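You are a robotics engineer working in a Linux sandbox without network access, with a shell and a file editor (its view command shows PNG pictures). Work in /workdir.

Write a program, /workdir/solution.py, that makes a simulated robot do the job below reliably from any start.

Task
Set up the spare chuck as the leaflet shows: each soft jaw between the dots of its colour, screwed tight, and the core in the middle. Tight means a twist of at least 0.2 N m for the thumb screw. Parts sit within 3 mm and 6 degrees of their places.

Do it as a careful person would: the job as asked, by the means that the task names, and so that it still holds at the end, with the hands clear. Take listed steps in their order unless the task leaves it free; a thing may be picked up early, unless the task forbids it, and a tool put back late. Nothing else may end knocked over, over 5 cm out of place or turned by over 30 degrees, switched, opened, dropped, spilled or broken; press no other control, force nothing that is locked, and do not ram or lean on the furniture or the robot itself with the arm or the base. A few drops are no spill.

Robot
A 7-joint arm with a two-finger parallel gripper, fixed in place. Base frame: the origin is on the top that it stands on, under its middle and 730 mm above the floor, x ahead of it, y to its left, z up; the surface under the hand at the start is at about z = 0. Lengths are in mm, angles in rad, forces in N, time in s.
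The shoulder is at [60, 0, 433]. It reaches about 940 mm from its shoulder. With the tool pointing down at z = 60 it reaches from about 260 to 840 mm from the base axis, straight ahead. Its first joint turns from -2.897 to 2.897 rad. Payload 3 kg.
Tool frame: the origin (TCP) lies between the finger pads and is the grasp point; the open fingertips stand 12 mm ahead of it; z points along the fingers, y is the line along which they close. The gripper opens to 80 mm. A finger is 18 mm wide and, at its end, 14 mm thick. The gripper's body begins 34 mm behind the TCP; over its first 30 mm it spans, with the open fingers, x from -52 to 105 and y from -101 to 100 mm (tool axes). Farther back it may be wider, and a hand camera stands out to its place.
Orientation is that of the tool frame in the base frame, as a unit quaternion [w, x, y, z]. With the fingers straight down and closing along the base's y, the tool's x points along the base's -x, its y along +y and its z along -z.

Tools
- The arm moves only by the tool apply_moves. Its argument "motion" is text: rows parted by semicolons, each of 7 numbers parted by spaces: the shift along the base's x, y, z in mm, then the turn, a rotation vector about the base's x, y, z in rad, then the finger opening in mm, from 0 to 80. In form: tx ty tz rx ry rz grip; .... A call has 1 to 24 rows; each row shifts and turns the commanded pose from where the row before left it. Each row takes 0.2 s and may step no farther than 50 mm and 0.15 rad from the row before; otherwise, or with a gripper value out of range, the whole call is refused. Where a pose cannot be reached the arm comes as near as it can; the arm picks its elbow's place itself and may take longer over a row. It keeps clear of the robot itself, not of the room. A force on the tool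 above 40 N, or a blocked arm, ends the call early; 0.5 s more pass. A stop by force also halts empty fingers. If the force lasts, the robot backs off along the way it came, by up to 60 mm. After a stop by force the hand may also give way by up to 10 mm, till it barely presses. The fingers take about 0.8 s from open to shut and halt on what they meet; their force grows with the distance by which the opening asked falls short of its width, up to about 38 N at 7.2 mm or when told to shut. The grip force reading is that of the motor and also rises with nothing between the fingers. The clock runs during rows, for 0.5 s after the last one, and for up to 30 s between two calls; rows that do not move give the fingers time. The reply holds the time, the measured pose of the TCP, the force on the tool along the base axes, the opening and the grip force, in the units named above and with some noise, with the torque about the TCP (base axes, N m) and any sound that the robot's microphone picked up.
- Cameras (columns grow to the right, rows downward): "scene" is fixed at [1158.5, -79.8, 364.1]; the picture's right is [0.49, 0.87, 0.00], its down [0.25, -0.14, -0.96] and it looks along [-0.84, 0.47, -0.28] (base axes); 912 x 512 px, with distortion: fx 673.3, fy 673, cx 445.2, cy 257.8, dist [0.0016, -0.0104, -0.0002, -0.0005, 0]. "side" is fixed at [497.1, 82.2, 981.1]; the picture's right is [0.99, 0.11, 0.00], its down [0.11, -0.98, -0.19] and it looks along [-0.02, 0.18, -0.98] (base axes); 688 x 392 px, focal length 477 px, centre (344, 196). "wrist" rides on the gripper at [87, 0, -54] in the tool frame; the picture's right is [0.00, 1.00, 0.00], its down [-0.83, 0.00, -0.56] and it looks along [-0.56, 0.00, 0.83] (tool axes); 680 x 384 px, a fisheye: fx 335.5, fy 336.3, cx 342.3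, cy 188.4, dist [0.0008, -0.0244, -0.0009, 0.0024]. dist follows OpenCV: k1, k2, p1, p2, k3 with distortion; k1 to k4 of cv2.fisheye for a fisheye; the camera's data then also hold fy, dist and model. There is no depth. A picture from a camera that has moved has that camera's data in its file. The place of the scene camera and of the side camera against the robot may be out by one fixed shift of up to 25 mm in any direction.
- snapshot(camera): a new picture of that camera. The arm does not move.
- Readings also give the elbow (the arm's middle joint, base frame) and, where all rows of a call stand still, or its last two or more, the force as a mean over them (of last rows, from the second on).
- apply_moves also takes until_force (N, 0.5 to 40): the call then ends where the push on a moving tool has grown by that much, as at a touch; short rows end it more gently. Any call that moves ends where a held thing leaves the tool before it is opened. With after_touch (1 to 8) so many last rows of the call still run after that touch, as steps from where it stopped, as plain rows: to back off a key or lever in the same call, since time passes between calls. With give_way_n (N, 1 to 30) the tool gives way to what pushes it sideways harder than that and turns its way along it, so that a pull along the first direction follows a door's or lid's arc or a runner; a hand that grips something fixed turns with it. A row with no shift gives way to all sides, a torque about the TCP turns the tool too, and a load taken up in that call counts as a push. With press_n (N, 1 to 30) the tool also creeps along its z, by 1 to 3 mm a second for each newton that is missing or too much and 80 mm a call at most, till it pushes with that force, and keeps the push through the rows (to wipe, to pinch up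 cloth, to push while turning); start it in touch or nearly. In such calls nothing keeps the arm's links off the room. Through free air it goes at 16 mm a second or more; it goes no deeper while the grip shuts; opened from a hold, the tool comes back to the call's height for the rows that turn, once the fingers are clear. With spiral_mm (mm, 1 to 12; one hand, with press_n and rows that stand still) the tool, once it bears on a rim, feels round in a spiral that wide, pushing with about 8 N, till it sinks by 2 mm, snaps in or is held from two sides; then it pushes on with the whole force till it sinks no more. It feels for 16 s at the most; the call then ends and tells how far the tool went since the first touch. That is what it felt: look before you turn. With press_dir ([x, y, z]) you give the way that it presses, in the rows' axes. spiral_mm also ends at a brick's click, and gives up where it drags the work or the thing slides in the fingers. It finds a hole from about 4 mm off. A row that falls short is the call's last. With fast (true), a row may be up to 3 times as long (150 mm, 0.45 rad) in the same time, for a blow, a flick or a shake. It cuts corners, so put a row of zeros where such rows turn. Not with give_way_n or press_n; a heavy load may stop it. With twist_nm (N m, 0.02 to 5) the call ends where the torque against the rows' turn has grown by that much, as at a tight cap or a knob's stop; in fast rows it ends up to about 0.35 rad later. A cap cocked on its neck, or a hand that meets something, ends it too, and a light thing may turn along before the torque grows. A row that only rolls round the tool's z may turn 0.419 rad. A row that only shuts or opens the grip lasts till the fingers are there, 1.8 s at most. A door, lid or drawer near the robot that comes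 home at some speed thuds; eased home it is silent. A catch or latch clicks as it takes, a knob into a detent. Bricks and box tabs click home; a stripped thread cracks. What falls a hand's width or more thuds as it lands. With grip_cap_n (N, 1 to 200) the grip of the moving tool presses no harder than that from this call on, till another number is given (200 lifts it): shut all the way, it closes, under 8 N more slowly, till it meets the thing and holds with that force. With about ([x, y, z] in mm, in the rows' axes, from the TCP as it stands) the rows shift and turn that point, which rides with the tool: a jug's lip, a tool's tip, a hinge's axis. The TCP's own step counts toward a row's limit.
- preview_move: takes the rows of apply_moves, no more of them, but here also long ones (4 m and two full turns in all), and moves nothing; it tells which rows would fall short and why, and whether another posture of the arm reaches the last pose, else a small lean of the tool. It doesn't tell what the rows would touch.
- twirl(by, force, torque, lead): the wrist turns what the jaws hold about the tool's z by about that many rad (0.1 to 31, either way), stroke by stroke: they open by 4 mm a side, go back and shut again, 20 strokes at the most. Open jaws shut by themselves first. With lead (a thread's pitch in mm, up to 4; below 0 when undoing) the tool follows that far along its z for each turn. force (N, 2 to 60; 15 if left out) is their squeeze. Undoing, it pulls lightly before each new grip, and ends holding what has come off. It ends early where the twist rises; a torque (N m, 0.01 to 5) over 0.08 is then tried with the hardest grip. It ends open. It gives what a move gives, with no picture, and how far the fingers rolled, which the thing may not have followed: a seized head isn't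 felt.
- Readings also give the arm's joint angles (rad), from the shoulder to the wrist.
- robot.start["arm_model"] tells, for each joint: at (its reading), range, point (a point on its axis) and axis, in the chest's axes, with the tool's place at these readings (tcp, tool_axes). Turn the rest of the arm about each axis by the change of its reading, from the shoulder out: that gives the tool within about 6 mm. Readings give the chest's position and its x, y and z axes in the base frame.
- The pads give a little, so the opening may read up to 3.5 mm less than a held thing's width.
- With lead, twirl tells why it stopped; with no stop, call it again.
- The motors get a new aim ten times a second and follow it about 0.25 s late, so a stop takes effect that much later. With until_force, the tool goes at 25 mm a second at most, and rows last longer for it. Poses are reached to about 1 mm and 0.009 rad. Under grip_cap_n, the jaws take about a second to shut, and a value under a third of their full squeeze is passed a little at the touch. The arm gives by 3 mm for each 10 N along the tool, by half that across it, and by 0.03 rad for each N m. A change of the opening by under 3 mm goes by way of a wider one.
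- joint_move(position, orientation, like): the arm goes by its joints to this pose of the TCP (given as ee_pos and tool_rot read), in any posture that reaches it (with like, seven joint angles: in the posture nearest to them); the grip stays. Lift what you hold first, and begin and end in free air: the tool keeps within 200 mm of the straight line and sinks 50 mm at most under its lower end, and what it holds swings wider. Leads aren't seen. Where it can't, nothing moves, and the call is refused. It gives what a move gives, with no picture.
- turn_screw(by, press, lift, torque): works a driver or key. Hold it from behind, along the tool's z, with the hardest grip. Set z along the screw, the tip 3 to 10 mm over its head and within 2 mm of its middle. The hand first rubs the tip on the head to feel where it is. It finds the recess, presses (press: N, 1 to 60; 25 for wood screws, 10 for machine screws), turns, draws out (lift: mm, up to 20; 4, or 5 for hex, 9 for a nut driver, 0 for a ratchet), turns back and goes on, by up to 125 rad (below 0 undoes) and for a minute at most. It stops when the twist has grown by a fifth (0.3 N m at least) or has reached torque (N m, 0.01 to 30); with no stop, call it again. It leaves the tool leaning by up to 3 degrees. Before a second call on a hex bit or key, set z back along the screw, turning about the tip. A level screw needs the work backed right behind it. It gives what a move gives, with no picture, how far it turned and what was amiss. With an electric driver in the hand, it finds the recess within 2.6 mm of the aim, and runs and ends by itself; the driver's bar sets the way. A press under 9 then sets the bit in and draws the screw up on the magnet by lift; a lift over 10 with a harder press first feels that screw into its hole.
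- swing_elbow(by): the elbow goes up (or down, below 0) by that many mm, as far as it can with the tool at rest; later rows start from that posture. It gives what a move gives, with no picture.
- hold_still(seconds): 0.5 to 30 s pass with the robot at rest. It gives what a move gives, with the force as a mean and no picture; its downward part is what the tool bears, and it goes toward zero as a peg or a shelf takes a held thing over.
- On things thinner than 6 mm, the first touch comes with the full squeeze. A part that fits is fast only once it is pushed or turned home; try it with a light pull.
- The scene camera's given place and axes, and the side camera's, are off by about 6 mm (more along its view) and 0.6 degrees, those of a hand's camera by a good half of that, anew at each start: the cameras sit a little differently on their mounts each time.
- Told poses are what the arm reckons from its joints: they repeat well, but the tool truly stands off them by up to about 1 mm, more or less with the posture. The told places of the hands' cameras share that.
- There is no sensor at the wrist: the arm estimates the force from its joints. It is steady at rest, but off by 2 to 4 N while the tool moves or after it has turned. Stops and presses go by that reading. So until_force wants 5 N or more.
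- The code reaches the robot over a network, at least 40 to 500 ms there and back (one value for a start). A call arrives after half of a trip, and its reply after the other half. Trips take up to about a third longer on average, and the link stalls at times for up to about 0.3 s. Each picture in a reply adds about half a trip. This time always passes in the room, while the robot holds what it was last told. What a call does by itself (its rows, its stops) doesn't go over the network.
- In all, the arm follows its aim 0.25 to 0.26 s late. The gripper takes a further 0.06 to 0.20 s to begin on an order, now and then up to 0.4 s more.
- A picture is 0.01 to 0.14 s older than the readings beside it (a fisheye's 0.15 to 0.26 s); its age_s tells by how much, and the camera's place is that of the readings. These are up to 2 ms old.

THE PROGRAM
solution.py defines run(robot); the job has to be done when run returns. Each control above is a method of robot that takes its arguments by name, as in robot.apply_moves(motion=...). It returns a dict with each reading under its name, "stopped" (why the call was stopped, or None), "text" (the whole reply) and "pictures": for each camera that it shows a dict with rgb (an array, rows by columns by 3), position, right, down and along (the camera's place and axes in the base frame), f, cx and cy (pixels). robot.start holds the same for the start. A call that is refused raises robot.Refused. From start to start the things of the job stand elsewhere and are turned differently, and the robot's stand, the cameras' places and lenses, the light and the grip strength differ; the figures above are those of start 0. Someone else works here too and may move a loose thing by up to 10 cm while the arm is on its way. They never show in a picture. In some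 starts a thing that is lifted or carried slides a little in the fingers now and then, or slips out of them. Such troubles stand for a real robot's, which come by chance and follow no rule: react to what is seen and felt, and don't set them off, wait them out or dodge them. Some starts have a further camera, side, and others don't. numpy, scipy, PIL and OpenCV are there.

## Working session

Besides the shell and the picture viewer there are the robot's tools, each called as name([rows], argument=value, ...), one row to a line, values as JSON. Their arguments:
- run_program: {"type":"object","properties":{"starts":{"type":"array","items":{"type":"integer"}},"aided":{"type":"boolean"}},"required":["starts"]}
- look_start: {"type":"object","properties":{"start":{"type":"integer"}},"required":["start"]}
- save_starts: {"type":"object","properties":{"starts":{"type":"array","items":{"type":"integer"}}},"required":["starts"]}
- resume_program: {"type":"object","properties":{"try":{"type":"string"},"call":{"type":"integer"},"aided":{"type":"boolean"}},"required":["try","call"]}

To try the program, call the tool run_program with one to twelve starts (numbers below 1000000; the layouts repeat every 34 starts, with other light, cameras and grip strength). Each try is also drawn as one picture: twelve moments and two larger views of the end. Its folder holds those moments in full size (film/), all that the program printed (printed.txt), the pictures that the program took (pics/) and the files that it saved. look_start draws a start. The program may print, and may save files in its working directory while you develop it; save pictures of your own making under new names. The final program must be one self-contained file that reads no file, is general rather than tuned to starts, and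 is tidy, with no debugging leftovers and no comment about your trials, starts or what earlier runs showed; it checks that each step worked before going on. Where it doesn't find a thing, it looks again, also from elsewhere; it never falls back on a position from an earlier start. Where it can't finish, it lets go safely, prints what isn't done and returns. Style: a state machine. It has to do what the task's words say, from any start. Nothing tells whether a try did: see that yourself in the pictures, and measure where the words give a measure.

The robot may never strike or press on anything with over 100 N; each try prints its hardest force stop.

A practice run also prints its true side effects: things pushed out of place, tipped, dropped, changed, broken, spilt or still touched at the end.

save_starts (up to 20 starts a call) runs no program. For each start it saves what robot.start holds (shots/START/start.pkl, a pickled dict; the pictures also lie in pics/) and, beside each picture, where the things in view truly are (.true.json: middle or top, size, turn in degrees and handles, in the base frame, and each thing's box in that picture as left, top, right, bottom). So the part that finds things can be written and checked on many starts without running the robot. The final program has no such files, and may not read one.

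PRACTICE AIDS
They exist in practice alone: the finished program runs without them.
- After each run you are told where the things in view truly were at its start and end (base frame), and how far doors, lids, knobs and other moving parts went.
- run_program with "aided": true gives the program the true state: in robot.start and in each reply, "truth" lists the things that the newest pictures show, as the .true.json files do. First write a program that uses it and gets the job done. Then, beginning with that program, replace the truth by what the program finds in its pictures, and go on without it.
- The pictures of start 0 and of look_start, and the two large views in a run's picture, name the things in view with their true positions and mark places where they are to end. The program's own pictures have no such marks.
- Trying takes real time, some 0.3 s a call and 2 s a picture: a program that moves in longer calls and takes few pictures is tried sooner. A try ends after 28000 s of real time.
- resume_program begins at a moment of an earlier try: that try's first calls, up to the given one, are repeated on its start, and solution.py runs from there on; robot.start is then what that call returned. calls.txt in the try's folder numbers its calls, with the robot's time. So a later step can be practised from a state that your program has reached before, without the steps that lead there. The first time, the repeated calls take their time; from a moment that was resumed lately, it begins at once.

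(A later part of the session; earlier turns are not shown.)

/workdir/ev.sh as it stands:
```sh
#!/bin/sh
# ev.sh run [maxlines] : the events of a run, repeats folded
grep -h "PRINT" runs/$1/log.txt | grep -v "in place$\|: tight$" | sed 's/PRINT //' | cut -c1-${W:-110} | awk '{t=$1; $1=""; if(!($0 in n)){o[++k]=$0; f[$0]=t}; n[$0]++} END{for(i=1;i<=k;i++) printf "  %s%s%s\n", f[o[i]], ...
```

run_program(starts=[34,38,47,48,49,51,53,54,55,56,57,58], aided=true)

```text
start 34: the program ran to its end; ended at 1159 s after 495 calls; force stops 0; side effects: none; picture: runs/023_start34/film.png
truly, at the start (base frame, mm): depth stop middle [714.0, 424.0, 28.0], turned 119.0 degrees; tenon block middle [434.0, 145.0, 11.0], turned -151.0 degrees; red soft jaw middle [222.0, 347.0, 20.0], turned -126.0 degrees; tenon block middle [105.0, 332.0, 19.0], turned -16.0 degrees; yellow soft jaw middle [170.0, 348.0, 20.0], turned 90.0 degrees; tenon block middle [294.0, 138.0, 6.0], turned -10.0 degrees; blue soft jaw middle [343.0, 366.0, 20.0], turned 67.0 degrees; round mould core middle [740.0, 370.0, 35.0], turned 0.0 degrees; thumb screw middle [640.0, 250.0, 33.0], turned 0.0 degrees; thumb screw middle [705.0, 250.0, 33.0], turned 0.0 degrees; thumb screw middle [770.0, 250.0, 33.0], turned 0.0 degrees; chuck leaflet middle [455.0, 592.0, 133.0], turned 0.0 degrees; spare chuck middle [470.0, 290.0, 35.0], turned 0.0 degrees
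truly, at the end (base frame, mm): depth stop middle [470.0, 289.0, 52.0], turned -153.0 degrees; tenon block middle [471.0, 326.0, 63.0], turned -180.0 degrees; red soft jaw middle [471.0, 338.0, 74.0], turned 90.0 degrees; tenon block middle [438.0, 271.0, 63.0], turned -60.0 degrees; yellow soft jaw middle [428.0, 265.0, 74.0], turned -150.0 degrees; tenon block middle [502.0, 271.0, 63.0], turned 60.0 degrees; blue soft jaw middle [513.0, 265.0, 74.0], turned -30.0 degrees; round mould core middle [470.0, 290.0, 98.0], turned 172.0 degrees; thumb screw middle [523.0, 259.0, 77.0], turned -56.0 degrees; thumb screw middle [470.0, 350.0, 77.0], turned -42.0 degrees; thumb screw middle [417.0, 259.0, 77.0], turned 1.0 degrees; spare chuck middle [470.0, 289.0, 35.0], turned 0.0 degrees; chuck kit board middle [470.0, 320.0, 21.0], turned 0.0 degrees; chuck leaflet middle [455.0, 592.0, 133.0], turned 0.0 degrees
1159 The chuck is set up.

start 38: the program ran to its end; ended at 1229 s after 481 calls; force stops 0; side effects: none; picture: runs/023_start38/film.png
truly, at the start (base frame, mm): depth stop middle [798.0, 389.0, 28.0], turned 108.0 degrees; tenon block middle [373.0, 354.0, 19.0], turned -65.0 degrees; red soft jaw middle [235.0, 348.0, 20.0], turned 90.0 degrees; tenon block middle [489.0, 416.0, 19.0], turned 53.0 degrees; yellow soft jaw middle [99.0, 332.0, 20.0], turned 143.0 degrees; tenon block middle [73.0, 227.0, 19.0], turned -169.0 degrees; blue soft jaw middle [295.0, 335.0, 20.0], turned 31.0 degrees; round mould core middle [740.0, 370.0, 35.0], turned 0.0 degrees; thumb screw middle [640.0, 250.0, 33.0], turned 0.0 degrees; thumb screw middle [705.0, 250.0, 33.0], turned 0.0 degrees; thumb screw middle [770.0, 250.0, 33.0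], turned 0.0 degrees; spare chuck middle [470.0, 290.0, 35.0], turned 0.0 degrees; chuck kit board middle [470.0, 320.0, 21.0], turned 0.0 degrees
truly, at the end (base frame, mm): depth stop middle [470.0, 289.0, 52.0], turned -134.0 degrees; tenon block middle [502.0, 271.0, 63.0], turned -31.0 degrees; red soft jaw middle [470.0, 338.0, 74.0], turned 90.0 degrees; tenon block middle [438.0, 271.0, 63.0], turned -150.0 degrees; yellow soft jaw middle [427.0, 265.0, 74.0], turned -150.0 degrees; blue soft jaw middle [513.0, 264.0, 74.0], turned -31.0 degrees; round mould core middle [470.0, 290.0, 98.0], turned -90.0 degrees; thumb screw middle [470.0, 350.0, 77.0], turned -64.0 degrees; thumb screw middle [523.0, 258.0, 77.0], turned -67.0 degrees; thumb screw middle [417.0, 259.0, 77.0], turned -6.0 degrees; spare chuck middle [470.0, 289.0, 35.0], turned 0.0 degrees; chuck kit board middle [470.0, 320.0, 21.0], turned 0.0 degrees; chuck leaflet middle [470.0, 593.0, 133.0], turned 0.0 degrees
1229 The chuck is set up.

start 47: the program ran to its end; ended at 1234 s after 697 calls; force stops 0; side effects: none; picture: runs/023_start47/film.png
truly, at the start (base frame, mm): depth stop middle [687.0, 464.0, 28.0], turned -121.0 degrees; tenon block middle [311.0, 141.0, 11.0], turned 92.0 degrees; red soft jaw middle [235.0, 348.0, 20.0], turned 90.0 degrees; tenon block middle [90.0, 256.0, 19.0], turned 69.0 degrees; yellow soft jaw middle [133.0, 330.0, 20.0], turned 58.0 degrees; tenon block middle [199.0, 216.0, 19.0], turned -152.0 degrees; blue soft jaw middle [300.0, 348.0, 20.0], turned 90.0 degrees; round mould core middle [740.0, 370.0, 35.0], turned 0.0 degrees; thumb screw middle [640.0, 250.0, 33.0], turned 0.0 degrees; thumb screw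 middle [705.0, 250.0, 33.0], turned 0.0 degrees; thumb screw middle [850.0, 227.0, 32.0], turned 89.0 degrees; spare chuck middle [470.0, 290.0, 35.0], turned 0.0 degrees; chuck leaflet middle [401.0, 595.0, 133.0], turned 0.0 degrees; chuck kit board middle [470.0, 320.0, 21.0], turned 0.0 degrees
truly, at the end (base frame, mm): depth stop middle [470.0, 290.0, 52.0], turned -49.0 degrees; tenon block middle [438.0, 271.0, 63.0], turned -150.0 degrees; red soft jaw middle [470.0, 294.0, 84.0], turned -91.0 degrees; tenon block middle [470.0, 327.0, 63.0], turned 90.0 degrees; yellow soft jaw middle [426.0, 265.0, 74.0], turned -151.0 degrees; tenon block middle [502.0, 271.0, 63.0], turned 152.0 degrees; blue soft jaw middle [513.0, 265.0, 74.0], turned -27.0 degrees; round mould core middle [740.0, 370.0, 35.0], turned 0.0 degrees; thumb screw middle [640.0, 250.0, 33.0], turned 0.0 degrees; thumb screw middle [705.0, 250.0, 33.0], turned 0.0 degrees; thumb screw middle [850.0, 227.0, 32.0], turned 89.0 degrees; spare chuck middle [470.0, 290.0, 35.0], turned 0.0 degrees; chuck kit board middle [470.0, 320.0, 21.0], turned 0.0 degrees
1234 Not done: depth stop, red soft jaw, thumb screw at red, thumb screw at yellow, thumb screw at blue, core

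start 48: the program ran to its end; ended at 1037 s after 429 calls; force stops 0; side effects: none; picture: runs/023_start48/film.png
truly, at the start (base frame, mm): depth stop middle [407.0, 426.0, 28.0], turned 138.0 degrees; tenon block middle [602.0, 388.0, 19.0], turned -104.0 degrees; red soft jaw middle [235.0, 348.0, 20.0], turned 90.0 degrees; tenon block middle [248.0, 436.0, 19.0], turned 25.0 degrees; yellow soft jaw middle [72.0, 350.0, 20.0], turned -165.0 degrees; tenon block middle [129.0, 275.0, 19.0], turned 107.0 degrees; blue soft jaw middle [293.0, 343.0, 20.0], turned -114.0 degrees; round mould core middle [740.0, 370.0, 35.0], turned 0.0 degrees; thumb screw middle [640.0, 250.0, 33.0], turned 0.0 degrees; thumb screw middle [710.0, 232.0, 33.0], turned -178.0 degrees; thumb screw middle [770.0, 250.0, 33.0], turned 0.0 degrees; spare chuck middle [470.0, 290.0, 35.0], turned 0.0 degrees; chuck kit board middle [470.0, 320.0, 21.0], turned 0.0 degrees; chuck leaflet middle [482.0, 603.0, 133.0], turned 0.0 degrees
truly, at the end (base frame, mm): depth stop middle [470.0, 290.0, 52.0], turned -172.0 degrees; tenon block middle [470.0, 326.0, 63.0], turned -180.0 degrees; red soft jaw middle [471.0, 339.0, 74.0], turned 90.0 degrees; tenon block middle [502.0, 271.0, 63.0], turned 60.0 degrees; yellow soft jaw middle [428.0, 265.0, 74.0], turned -151.0 degrees; tenon block middle [438.0, 271.0, 63.0], turned 30.0 degrees; blue soft jaw middle [513.0, 266.0, 74.0], turned -30.0 degrees; round mould core middle [469.0, 289.0, 98.0], turned -90.0 degrees; thumb screw middle [470.0, 350.0, 77.0], turned -35.0 degrees; thumb screw middle [523.0, 259.0, 77.0], turned -152.0 degrees; thumb screw middle [417.0, 259.0, 77.0], turned 4.0 degrees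; spare chuck middle [470.0, 289.0, 35.0], turned 0.0 degrees; chuck kit board middle [470.0, 320.0, 21.0], turned 0.0 degrees; chuck leaflet middle [482.0, 603.0, 133.0], turned 0.0 degrees
1037 The chuck is set up.

start 49: the program ran to its end; ended at 1463 s after 650 calls; force stops 0; side effects: none; picture: runs/023_start49/film.png
truly, at the start (base frame, mm): depth stop middle [590.0, 412.0, 28.0], turned -44.0 degrees; tenon block middle [74.0, 222.0, 19.0], turned 41.0 degrees; red soft jaw middle [233.0, 361.0, 20.0], turned 128.0 degrees; tenon block middle [320.0, 137.0, 6.0], turned -91.0 degrees; yellow soft jaw middle [75.0, 339.0, 20.0], turned 47.0 degrees; tenon block middle [413.0, 440.0, 19.0], turned 97.0 degrees; blue soft jaw middle [300.0, 348.0, 20.0], turned 90.0 degrees; round mould core middle [740.0, 370.0, 35.0], turned 0.0 degrees; thumb screw middle [640.0, 250.0, 33.0], turned 0.0 degrees; thumb screw middle [705.0, 250.0, 33.0], turned 0.0 degrees; thumb screw middle [770.0, 250.0, 33.0], turned 0.0 degrees; spare chuck middle [470.0, 290.0, 35.0], turned 0.0 degrees; chuck kit board middle [470.0, 320.0, 21.0], turned 0.0 degrees; chuck leaflet middle [490.0, 602.0, 133.0], turned 0.0 degrees
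truly, at the end (base frame, mm): depth stop middle [470.0, 290.0, 52.0], turned -34.0 degrees; tenon block middle [470.0, 326.0, 63.0], turned -90.0 degrees; red soft jaw middle [470.0, 339.0, 74.0], turned 90.0 degrees; yellow soft jaw middle [428.0, 266.0, 74.0], turned -150.0 degrees; tenon block middle [438.0, 271.0, 63.0], turned -150.0 degrees; blue soft jaw middle [512.0, 266.0, 74.0], turned -31.0 degrees; round mould core middle [470.0, 290.0, 98.0], turned -1.0 degrees; thumb screw middle [417.0, 259.0, 77.0], turned 20.0 degrees; thumb screw middle [523.0, 259.0, 77.0], turned 8.0 degrees; thumb screw middle [470.0, 350.0, 77.0], turned -66.0 degrees; spare chuck middle [470.0, 289.0, 35.0], turned 0.0 degrees; chuck kit board middle [470.0, 320.0, 21.0], turned 0.0 degrees; chuck leaflet middle [490.0, 602.0, 133.0], turned 0.0 degrees
1464 The chuck is set up.

start 51: the program ran to its end; ended at 1149 s after 486 calls; force stops 0; side effects: none; picture: runs/023_start51/film.png
truly, at the start (base frame, mm): depth stop middle [637.0, 84.0, 28.0], turned -110.0 degrees; tenon block middle [517.0, 294.0, 19.0], turned -82.0 degrees; red soft jaw middle [335.0, 248.0, 20.0], turned 90.0 degrees; tenon block middle [231.0, 87.0, 19.0], turned 171.0 degrees; yellow soft jaw middle [218.0, 245.0, 20.0], turned -76.0 degrees; tenon block middle [290.0, 335.0, 19.0], turned 96.0 degrees; blue soft jaw middle [401.0, 233.0, 20.0], turned 164.0 degrees; round mould core middle [840.0, 270.0, 35.0], turned 0.0 degrees; thumb screw middle [740.0, 150.0, 33.0], turned 0.0 degrees; thumb screw middle [805.0, 150.0, 33.0], turned 0.0 degrees; thumb screw middle [870.0, 150.0, 33.0], turned 0.0 degrees; spare chuck middle [570.0, 190.0, 35.0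], turned 0.0 degrees; chuck kit board middle [570.0, 220.0, 21.0], turned 0.0 degrees
truly, at the end (base frame, mm): depth stop middle [570.0, 189.0, 52.0], turned -33.0 degrees; tenon block middle [570.0, 226.0, 63.0], turned -90.0 degrees; red soft jaw middle [570.0, 238.0, 74.0], turned 90.0 degrees; tenon block middle [538.0, 170.0, 63.0], turned -150.0 degrees; yellow soft jaw middle [527.0, 165.0, 74.0], turned -150.0 degrees; tenon block middle [602.0, 170.0, 63.0], turned 60.0 degrees; blue soft jaw middle [613.0, 164.0, 74.0], turned -30.0 degrees; round mould core middle [570.0, 189.0, 98.0], turned 135.0 degrees; thumb screw middle [623.0, 159.0, 77.0], turned -64.0 degrees; thumb screw middle [570.0, 250.0, 77.0], turned -45.0 degrees; thumb screw middle [517.0, 159.0, 77.0], turned -118.0 degrees; spare chuck middle [570.0, 189.0, 35.0], turned 0.0 degrees; chuck kit board middle [570.0, 220.0, 21.0], turned 0.0 degrees; chuck leaflet middle [570.0, 492.0, 133.0], turned 0.0 degrees
1149 The chuck is set up.

start 53: the program ran to its end; ended at 1145 s after 435 calls; force stops 0; side effects: none; picture: runs/023_start53/film.png
truly, at the start (base frame, mm): depth stop middle [336.0, -131.0, 28.0], turned -52.0 degrees; tenon block middle [449.0, 186.0, 19.0], turned -79.0 degrees; red soft jaw middle [633.0, 144.0, 20.0], turned -57.0 degrees; tenon block middle [492.0, -86.0, 19.0], turned -67.0 degrees; yellow soft jaw middle [748.0, 251.0, 20.0], turned 175.0 degrees; tenon block middle [578.0, -13.0, 19.0], turned -74.0 degrees; blue soft jaw middle [582.0, 103.0, 20.0], turned 118.0 degrees; round mould core middle [304.0, -219.0, 35.0], turned -135.0 degrees; thumb screw middle [290.0, -64.0, 33.0], turned -135.0 degrees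; thumb screw middle [244.0, -110.0, 33.0], turned -135.0 degrees; thumb screw middle [198.0, -156.0, 33.0], turned -135.0 degrees; spare chuck middle [438.0, 28.0, 35.0], turned -135.0 degrees; chuck kit board middle [460.0, 7.0, 21.0], turned -135.0 degrees
truly, at the end (base frame, mm): depth stop middle [438.0, 28.0, 52.0], turned -64.0 degrees; tenon block middle [402.0, 19.0, 63.0], turned -166.0 degrees; red soft jaw middle [473.0, -6.0, 74.0], turned -46.0 degrees; tenon block middle [448.0, 64.0, 63.0], turned -105.0 degrees; yellow soft jaw middle [451.0, 75.0, 74.0], turned 74.0 degrees; tenon block middle [464.0, 2.0, 63.0], turned -136.0 degrees; blue soft jaw middle [391.0, 16.0, 74.0], turned -166.0 degrees; round mould core middle [438.0, 27.0, 98.0], turned -31.0 degrees; thumb screw middle [481.0, -15.0, 77.0], turned 68.0 degrees; thumb screw middle [379.0, 13.0, 77.0], turned 141.0 degrees; thumb screw middle [454.0, 87.0, 77.0], turned -104.0 degrees; spare chuck middle [438.0, 28.0, 35.0], turned -136.0 degrees; chuck kit board middle [460.0, 7.0, 21.0], turned -135.0 degrees; chuck leaflet middle [652.0, -186.0, 133.0], turned -135.0 degrees
1145 The chuck is set up.

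start 54: the program ran to its end; ended at 1451 s after 535 calls; force stops 0; side effects: none; picture: runs/023_start54/film.png
truly, at the start (base frame, mm): depth stop middle [691.0, 14.0, 12.0], turned 180.0 degrees; tenon block middle [543.0, 361.0, 19.0], turned -89.0 degrees; red soft jaw middle [335.0, 248.0, 20.0], turned 90.0 degrees; tenon block middle [217.0, 86.0, 19.0], turned 156.0 degrees; yellow soft jaw middle [259.0, 265.0, 20.0], turned 170.0 degrees; tenon block middle [419.0, 40.0, 6.0], turned -178.0 degrees; blue soft jaw middle [416.0, 249.0, 20.0], turned 75.0 degrees; round mould core middle [827.0, 272.0, 35.0], turned 72.0 degrees; thumb screw middle [740.0, 150.0, 33.0], turned 0.0 degrees; thumb screw middle [805.0, 150.0, 33.0], turned 0.0 degrees; thumb screw middle [857.0, 167.0, 33.0], turned -67.0 degrees; chuck leaflet middle [570.0, 492.0, 133.0], turned 0.0 degrees
truly, at the end (base frame, mm): depth stop middle [570.0, 189.0, 52.0], turned -18.0 degrees; tenon block middle [537.0, 171.0, 63.0], turned -150.0 degrees; red soft jaw middle [570.0, 238.0, 74.0], turned 90.0 degrees; tenon block middle [570.0, 226.0, 63.0], turned -90.0 degrees; yellow soft jaw middle [526.0, 165.0, 74.0], turned -151.0 degrees; tenon block middle [601.0, 171.0, 63.0], turned 60.0 degrees; blue soft jaw middle [612.0, 165.0, 74.0], turned -31.0 degrees; round mould core middle [570.0, 189.0, 98.0], turned -33.0 degrees; thumb screw middle [517.0, 159.0, 77.0], turned -7.0 degrees; thumb screw middle [570.0, 250.0, 77.0], turned -34.0 degrees; thumb screw middle [622.0, 159.0, 77.0], turned -89.0 degrees; spare chuck middle [570.0, 189.0, 35.0], turned 0.0 degrees; chuck kit board middle [570.0, 220.0, 21.0], turned 0.0 degrees;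 chuck leaflet middle [570.0, 492.0, 133.0], turned 0.0 degrees
1451 The chuck is set up.

start 55: the program ran to its end; ended at 1201 s after 454 calls; force stops 0; side effects: none; picture: runs/023_start55/film.png
truly, at the start (base frame, mm): depth stop middle [417.0, 89.0, 28.0], turned 42.0 degrees; tenon block middle [273.0, 527.0, 19.0], turned 140.0 degrees; red soft jaw middle [330.0, 680.0, 20.0], turned 23.0 degrees; tenon block middle [381.0, 533.0, 19.0], turned -84.0 degrees; yellow soft jaw middle [343.0, 766.0, 20.0], turned -125.0 degrees; tenon block middle [186.0, 718.0, 19.0], turned 133.0 degrees; blue soft jaw middle [348.0, 600.0, 20.0], turned 0.0 degrees; round mould core middle [369.0, 175.0, 35.0], turned -148.0 degrees; thumb screw middle [250.0, 260.0, 33.0], turned -90.0 degrees; thumb screw middle [232.0, 209.0, 33.0], turned -156.0 degrees; thumb screw middle [250.0, 130.0, 33.0], turned -90.0 degrees; spare chuck middle [290.0, 430.0, 35.0], turned -90.0 degrees; chuck kit board middle [320.0, 430.0, 21.0], turned -90.0 degrees; chuck leaflet middle [597.0, 416.0, 133.0], turned -91.0 degrees
truly, at the end (base frame, mm): depth stop middle [291.0, 430.0, 52.0], turned 112.0 degrees; tenon block middle [272.0, 398.0, 63.0], turned -120.0 degrees; red soft jaw middle [339.0, 430.0, 74.0], turned 0.0 degrees; tenon block middle [327.0, 430.0, 63.0], turned -180.0 degrees; yellow soft jaw middle [265.0, 472.0, 74.0], turned 120.0 degrees; tenon block middle [272.0, 462.0, 63.0], turned 120.0 degrees; blue soft jaw middle [266.0, 387.0, 74.0], turned -120.0 degrees; round mould core middle [290.0, 429.0, 98.0], turned -88.0 degrees; thumb screw middle [351.0, 430.0, 77.0], turned -147.0 degrees; thumb screw middle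 [260.0, 377.0, 77.0], turned 57.0 degrees; thumb screw middle [260.0, 483.0, 77.0], turned 131.0 degrees; spare chuck middle [290.0, 430.0, 35.0], turned -90.0 degrees; chuck kit board middle [320.0, 430.0, 21.0], turned -90.0 degrees; chuck leaflet middle [597.0, 416.0, 133.0], turned -91.0 degrees
1201 The chuck is set up.

start 56: the program ran to its end; ended at 1330 s after 558 calls; force stops 0; side effects: none; picture: runs/023_start56/film.png
truly, at the start (base frame, mm): depth stop middle [771.0, 236.0, 28.0], turned 165.0 degrees; tenon block middle [265.0, -21.0, 19.0], turned 170.0 degrees; red soft jaw middle [335.0, 148.0, 20.0], turned 90.0 degrees; tenon block middle [473.0, 66.0, 19.0], turned 119.0 degrees; yellow soft jaw middle [281.0, 135.0, 20.0], turned 138.0 degrees; tenon block middle [363.0, 259.0, 19.0], turned -119.0 degrees; blue soft jaw middle [423.0, 137.0, 20.0], turned 24.0 degrees; round mould core middle [827.0, 161.0, 35.0], turned 132.0 degrees; thumb screw middle [740.0, 50.0, 33.0], turned 0.0 degrees; thumb screw middle [795.0, -84.0, 9.0], turned -7.0 degrees; thumb screw middle [870.0, 50.0, 33.0], turned 0.0 degrees; spare chuck middle [570.0, 90.0, 35.0], turned 0.0 degrees; chuck kit board middle [570.0, 120.0, 21.0], turned 0.0 degrees
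truly, at the end (base frame, mm): depth stop middle [569.0, 90.0, 52.0], turned 130.0 degrees; tenon block middle [537.0, 71.0, 63.0], turned 28.0 degrees; red soft jaw middle [571.0, 138.0, 74.0], turned 89.0 degrees; tenon block middle [570.0, 126.0, 63.0], turned 179.0 degrees; yellow soft jaw middle [526.0, 64.0, 74.0], turned -152.0 degrees; tenon block middle [601.0, 70.0, 63.0], turned -30.0 degrees; blue soft jaw middle [612.0, 65.0, 74.0], turned -30.0 degrees; round mould core middle [570.0, 89.0, 98.0], turned -79.0 degrees; thumb screw middle [570.0, 150.0, 77.0], turned 22.0 degrees; thumb screw middle [516.0, 60.0, 77.0], turned 11.0 degrees; thumb screw middle [622.0, 58.0, 77.0], turned -55.0 degrees; spare chuck middle [570.0, 89.0, 35.0], turned -1.0 degrees; chuck kit board middle [570.0, 120.0, 21.0], turned 0.0 degrees; chuck leaflet middle [570.0, 393.0, 133.0], turned 0.0 degrees
1330 The chuck is set up.

start 57: the program ran to its end; ended at 1203 s after 438 calls; force stops 0; side effects: none; picture: runs/023_start57/film.png
truly, at the start (base frame, mm): depth stop middle [320.0, 79.0, 28.0], turned 78.0 degrees; tenon block middle [181.0, 282.0, 19.0], turned 101.0 degrees; red soft jaw middle [331.0, 672.0, 20.0], turned -9.0 degrees; tenon block middle [404.0, 608.0, 19.0], turned 176.0 degrees; yellow soft jaw middle [336.0, 777.0, 20.0], turned 74.0 degrees; tenon block middle [225.0, 814.0, 19.0], turned -165.0 degrees; blue soft jaw middle [338.0, 572.0, 20.0], turned -164.0 degrees; round mould core middle [373.0, 179.0, 35.0], turned 22.0 degrees; thumb screw middle [250.0, 260.0, 33.0], turned -90.0 degrees; thumb screw middle [250.0, 195.0, 33.0], turned -90.0 degrees; thumb screw middle [250.0, 130.0, 33.0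], turned -90.0 degrees; spare chuck middle [290.0, 430.0, 35.0], turned -90.0 degrees; chuck kit board middle [320.0, 430.0, 21.0], turned -90.0 degrees; chuck leaflet middle [593.0, 430.0, 133.0], turned -90.0 degrees
truly, at the end (base frame, mm): depth stop middle [290.0, 430.0, 52.0], turned 84.0 degrees; red soft jaw middle [339.0, 430.0, 74.0], turned 0.0 degrees; tenon block middle [272.0, 461.0, 63.0], turned -149.0 degrees; yellow soft jaw middle [265.0, 471.0, 74.0], turned 120.0 degrees; tenon block middle [272.0, 398.0, 63.0], turned -30.0 degrees; blue soft jaw middle [266.0, 387.0, 74.0], turned -121.0 degrees; round mould core middle [291.0, 430.0, 98.0], turned 67.0 degrees; thumb screw middle [260.0, 482.0, 77.0], turned -35.0 degrees; thumb screw middle [351.0, 429.0, 77.0], turned -124.0 degrees; thumb screw middle [259.0, 377.0, 77.0], turned 6.0 degrees; spare chuck middle [290.0, 429.0, 35.0], turned -90.0 degrees; chuck kit board middle [320.0, 430.0, 21.0], turned -90.0 degrees; chuck leaflet middle [593.0, 430.0, 133.0], turned -90.0 degrees
1203 The chuck is set up.

start 58: the program ran to its end; ended at 992 s after 632 calls; force stops 0; side effects: none; picture: runs/023_start58/film.png
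truly, at the start (base frame, mm): depth stop middle [240.0, -243.0, 28.0], turned 141.0 degrees; tenon block middle [678.0, 284.0, 19.0], turned -93.0 degrees; red soft jaw middle [646.0, 153.0, 20.0], turned -45.0 degrees; tenon block middle [718.0, 117.0, 19.0], turned -175.0 degrees; yellow soft jaw middle [754.0, 263.0, 20.0], turned 161.0 degrees; tenon block middle [478.0, 276.0, 11.0], turned 168.0 degrees; blue soft jaw middle [597.0, 84.0, 20.0], turned -59.0 degrees; round mould core middle [304.0, -219.0, 35.0], turned -135.0 degrees; thumb screw middle [290.0, -64.0, 33.0], turned -135.0 degrees; thumb screw middle [244.0, -110.0, 33.0], turned -135.0 degrees; thumb screw middle [198.0, -156.0, 33.0], turned -135.0 degrees; chuck leaflet middle [671.0, -175.0, 133.0], turned -135.0 degrees; spare chuck middle [438.0, 28.0, 35.0], turned -135.0 degrees; chuck kit board middle [460.0, 7.0, 21.0], turned -135.0 degrees
truly, at the end (base frame, mm): depth stop middle [442.0, 20.0, 52.0], turned 158.0 degrees; tenon block middle [468.0, -7.0, 63.0], turned -134.0 degrees; red soft jaw middle [478.0, -15.0, 74.0], turned -44.0 degrees; tenon block middle [406.0, 9.0, 63.0], turned -74.0 degrees; yellow soft jaw middle [453.0, 67.0, 74.0], turned 76.0 degrees; tenon block middle [451.0, 55.0, 63.0], turned 166.0 degrees; blue soft jaw middle [395.0, 6.0, 74.0], turned -164.0 degrees; round mould core middle [313.0, -231.0, 35.0], turned -134.0 degrees; thumb screw middle [573.0, 192.0, 32.0], turned 139.0 degrees; thumb screw middle [383.0, 2.0, 77.0], turned 143.0 degrees; thumb screw middle [205.0, -169.0, 33.0], turned -134.0 degrees; lens cloth middle [128.0, -428.0, 20.0], its own corners [[213.0, -470.0, 1.0], [120.0, -445.0, 1.0], [23.0, -340.0, 1.0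], [145.0, -395.0, 31.0]], 16% lying open; spare chuck middle [442.0, 19.0, 35.0], turned -134.0 degrees; chuck kit board middle [464.0, -2.0, 21.0], turned -134.0 degrees
992 Not done: thumb screw at red, thumb screw at yellow, core
```

```bash
cd /workdir; for s in 34 38 47 48 49 51 53 54 55 56 57 58; do echo "== $s"; W=130 ./ev.sh 023_start$s 9 | grep -v "set up"; done; grep "plan red\|in hand red\|seated red\|note.*red" runs/023_start47/log.txt | cut -c1-160 | head -20
```

```text
== 34
  114 insert: a move was stopped: the held thing left the tool; the commanded pose is now the measured one
  1082 pick: lifting was stopped: stopped in row 9: the held thing left the tool; the commanded pose is now the measured one
== 38
== 47
  258 insert: the fingers are 0 mm apart, not on the red soft jaw
  539 the red soft jaw has slid in the fingers x3
  615 set_down: no clear route
  720 set_down: a move was stopped: the held thing left the tool; the commanded pose is now the measured one
  896 insert: the red soft jaw does not go in
  937 check_seat: the red soft jaw is not seen in its place
  1230 search: no depth stop is to be found
  1234 Not done: depth stop, red soft jaw, thumb screw at red, thumb screw at yellow, thumb screw at blue, core
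== 48
== 49
  317 approach: the tenon block is not seen where it was
== 51
  811 pick: lifting was stopped: stopped in row 3: the force on the tool changed by as much as was asked; the commanded pose now lie
  812 set_down: no clear route
  823 the thumb screw has slid in the fingers
== 53
== 54
  153 pick: the fingers are 0 mm apart, not on the tenon block
  271 pick: the fingers are 4 mm apart, not on the tenon block
  525 insert: a move was stopped: the held thing left the tool; the commanded pose is now the measured one
== 55
  435 the thumb screw has slid in the fingers
== 56
  79 pick: the fingers are 0 mm apart, not on the depth stop
  233 pick: the fingers are 0 mm apart, not on the tenon block
  732 insert: the thumb screw at red does not go in
  1255 insert: a move was stopped: the held thing left the tool; the commanded pose is now the measured one
== 57
  300 the yellow soft jaw has slid in the fingers
== 58
  588 pick: lifting was stopped: stopped in row 3: the force on the tool changed by as much as was asked; the commanded pose now lie
  599 the thumb screw has slid in the fingers
  629 take_stock: the chuck is not seen where it was x27
  970 approach: the thumb screw is not seen where it was x2
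  992 Not done: thumb screw at red, thumb screw at yellow, core
54   note red s [235. 349.  20.] up1.0 q0.95
241   plan red soft jaw [234.51 348.72  19.75] up 1.00 pitch 0 place 0 red soft jaw rise 0 open 36 $0.8 cpu 0.2
272   seated red soft jaw () None
284   note red s [352. 369.  21.] up0.0 q0.93
360   plan red soft jaw [351.88 368.63  20.9 ] up 0.00 pitch 0 place 0 None rise 0.0 open 64 $1.9 cpu 5.4
391     TRUE in hand red soft jaw [3.   0.13 3.8 ] tilt 90
406   note red s [296. 362.  21.] up0.0 q0.96
418   seated red soft jaw () None
418   plan red soft jaw [295.8  361.92  20.9 ] up 0.00 pitch 40 place 33 None rise 0.0 open 64 $5.5 cpu 9.3
451     TRUE in hand red soft jaw [-0.87  1.04  6.52] tilt 163
470   note red s [146. 416.  20.] up-1.0 q0.96
483   seated red soft jaw () None
483   plan red soft jaw [145.98 415.75  19.75] up -1.00 pitch 50 place 26 None rise 0.0 open 36 $4.1 cpu 46.1
539     TRUE in hand red soft jaw [-15.74   0.48  16.91] tilt 104
560   note red s [325. 353.  20.] up-1.0 q0.93
571   seated red soft jaw () None
571   plan red soft jaw [324.9  353.16  19.75] up -1.00 pitch 55 place 33 None rise 0.0 open 36 $4.6 cpu 46.0
620     TRUE in hand red soft jaw [-10.36  -0.22   8.05] tilt 180
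635   note red s [296. 362.  20.] up-1.0 q0.92
667   note red s [296. 361.  20.] up-1.0 q0.96
```

```bash
cd /workdir; wc -l src/*.py; cat ev.sh; cat build.sh
```

```text
   217 src/a_geometry.py
   117 src/b_kit.py
   100 src/c_arm.py
    75 src/d_scene.py
   266 src/e_pictures.py
   205 src/f_parts.py
   148 src/g_motion.py
   311 src/h_transfers.py
   552 src/j_job.py
  1991 total
#!/bin/sh
# ev.sh run [maxlines] : the events of a run, repeats folded
grep -h "PRINT" runs/$1/log.txt | grep -v "in place$\|: tight$" | sed 's/PRINT //' | cut -c1-${W:-110} | awk '{t=$1; $1=""; if(!($0 in n)){o[++k]=$0; f[$0]=t}; n[$0]++} END{for(i=1;i<=k;i++) printf "  %s%s%s\n", f[o[i]], o[i], (n[o[i]]>1?" x" n[o[i]]:"")}' | head -${2:-12}
#!/bin/sh
# build.sh [extra files...] : concatenates the modules (and extras) into solution.py
cat src/[a-z]_*.py > lib.py && cat lib.py "$@" > solution.py
```

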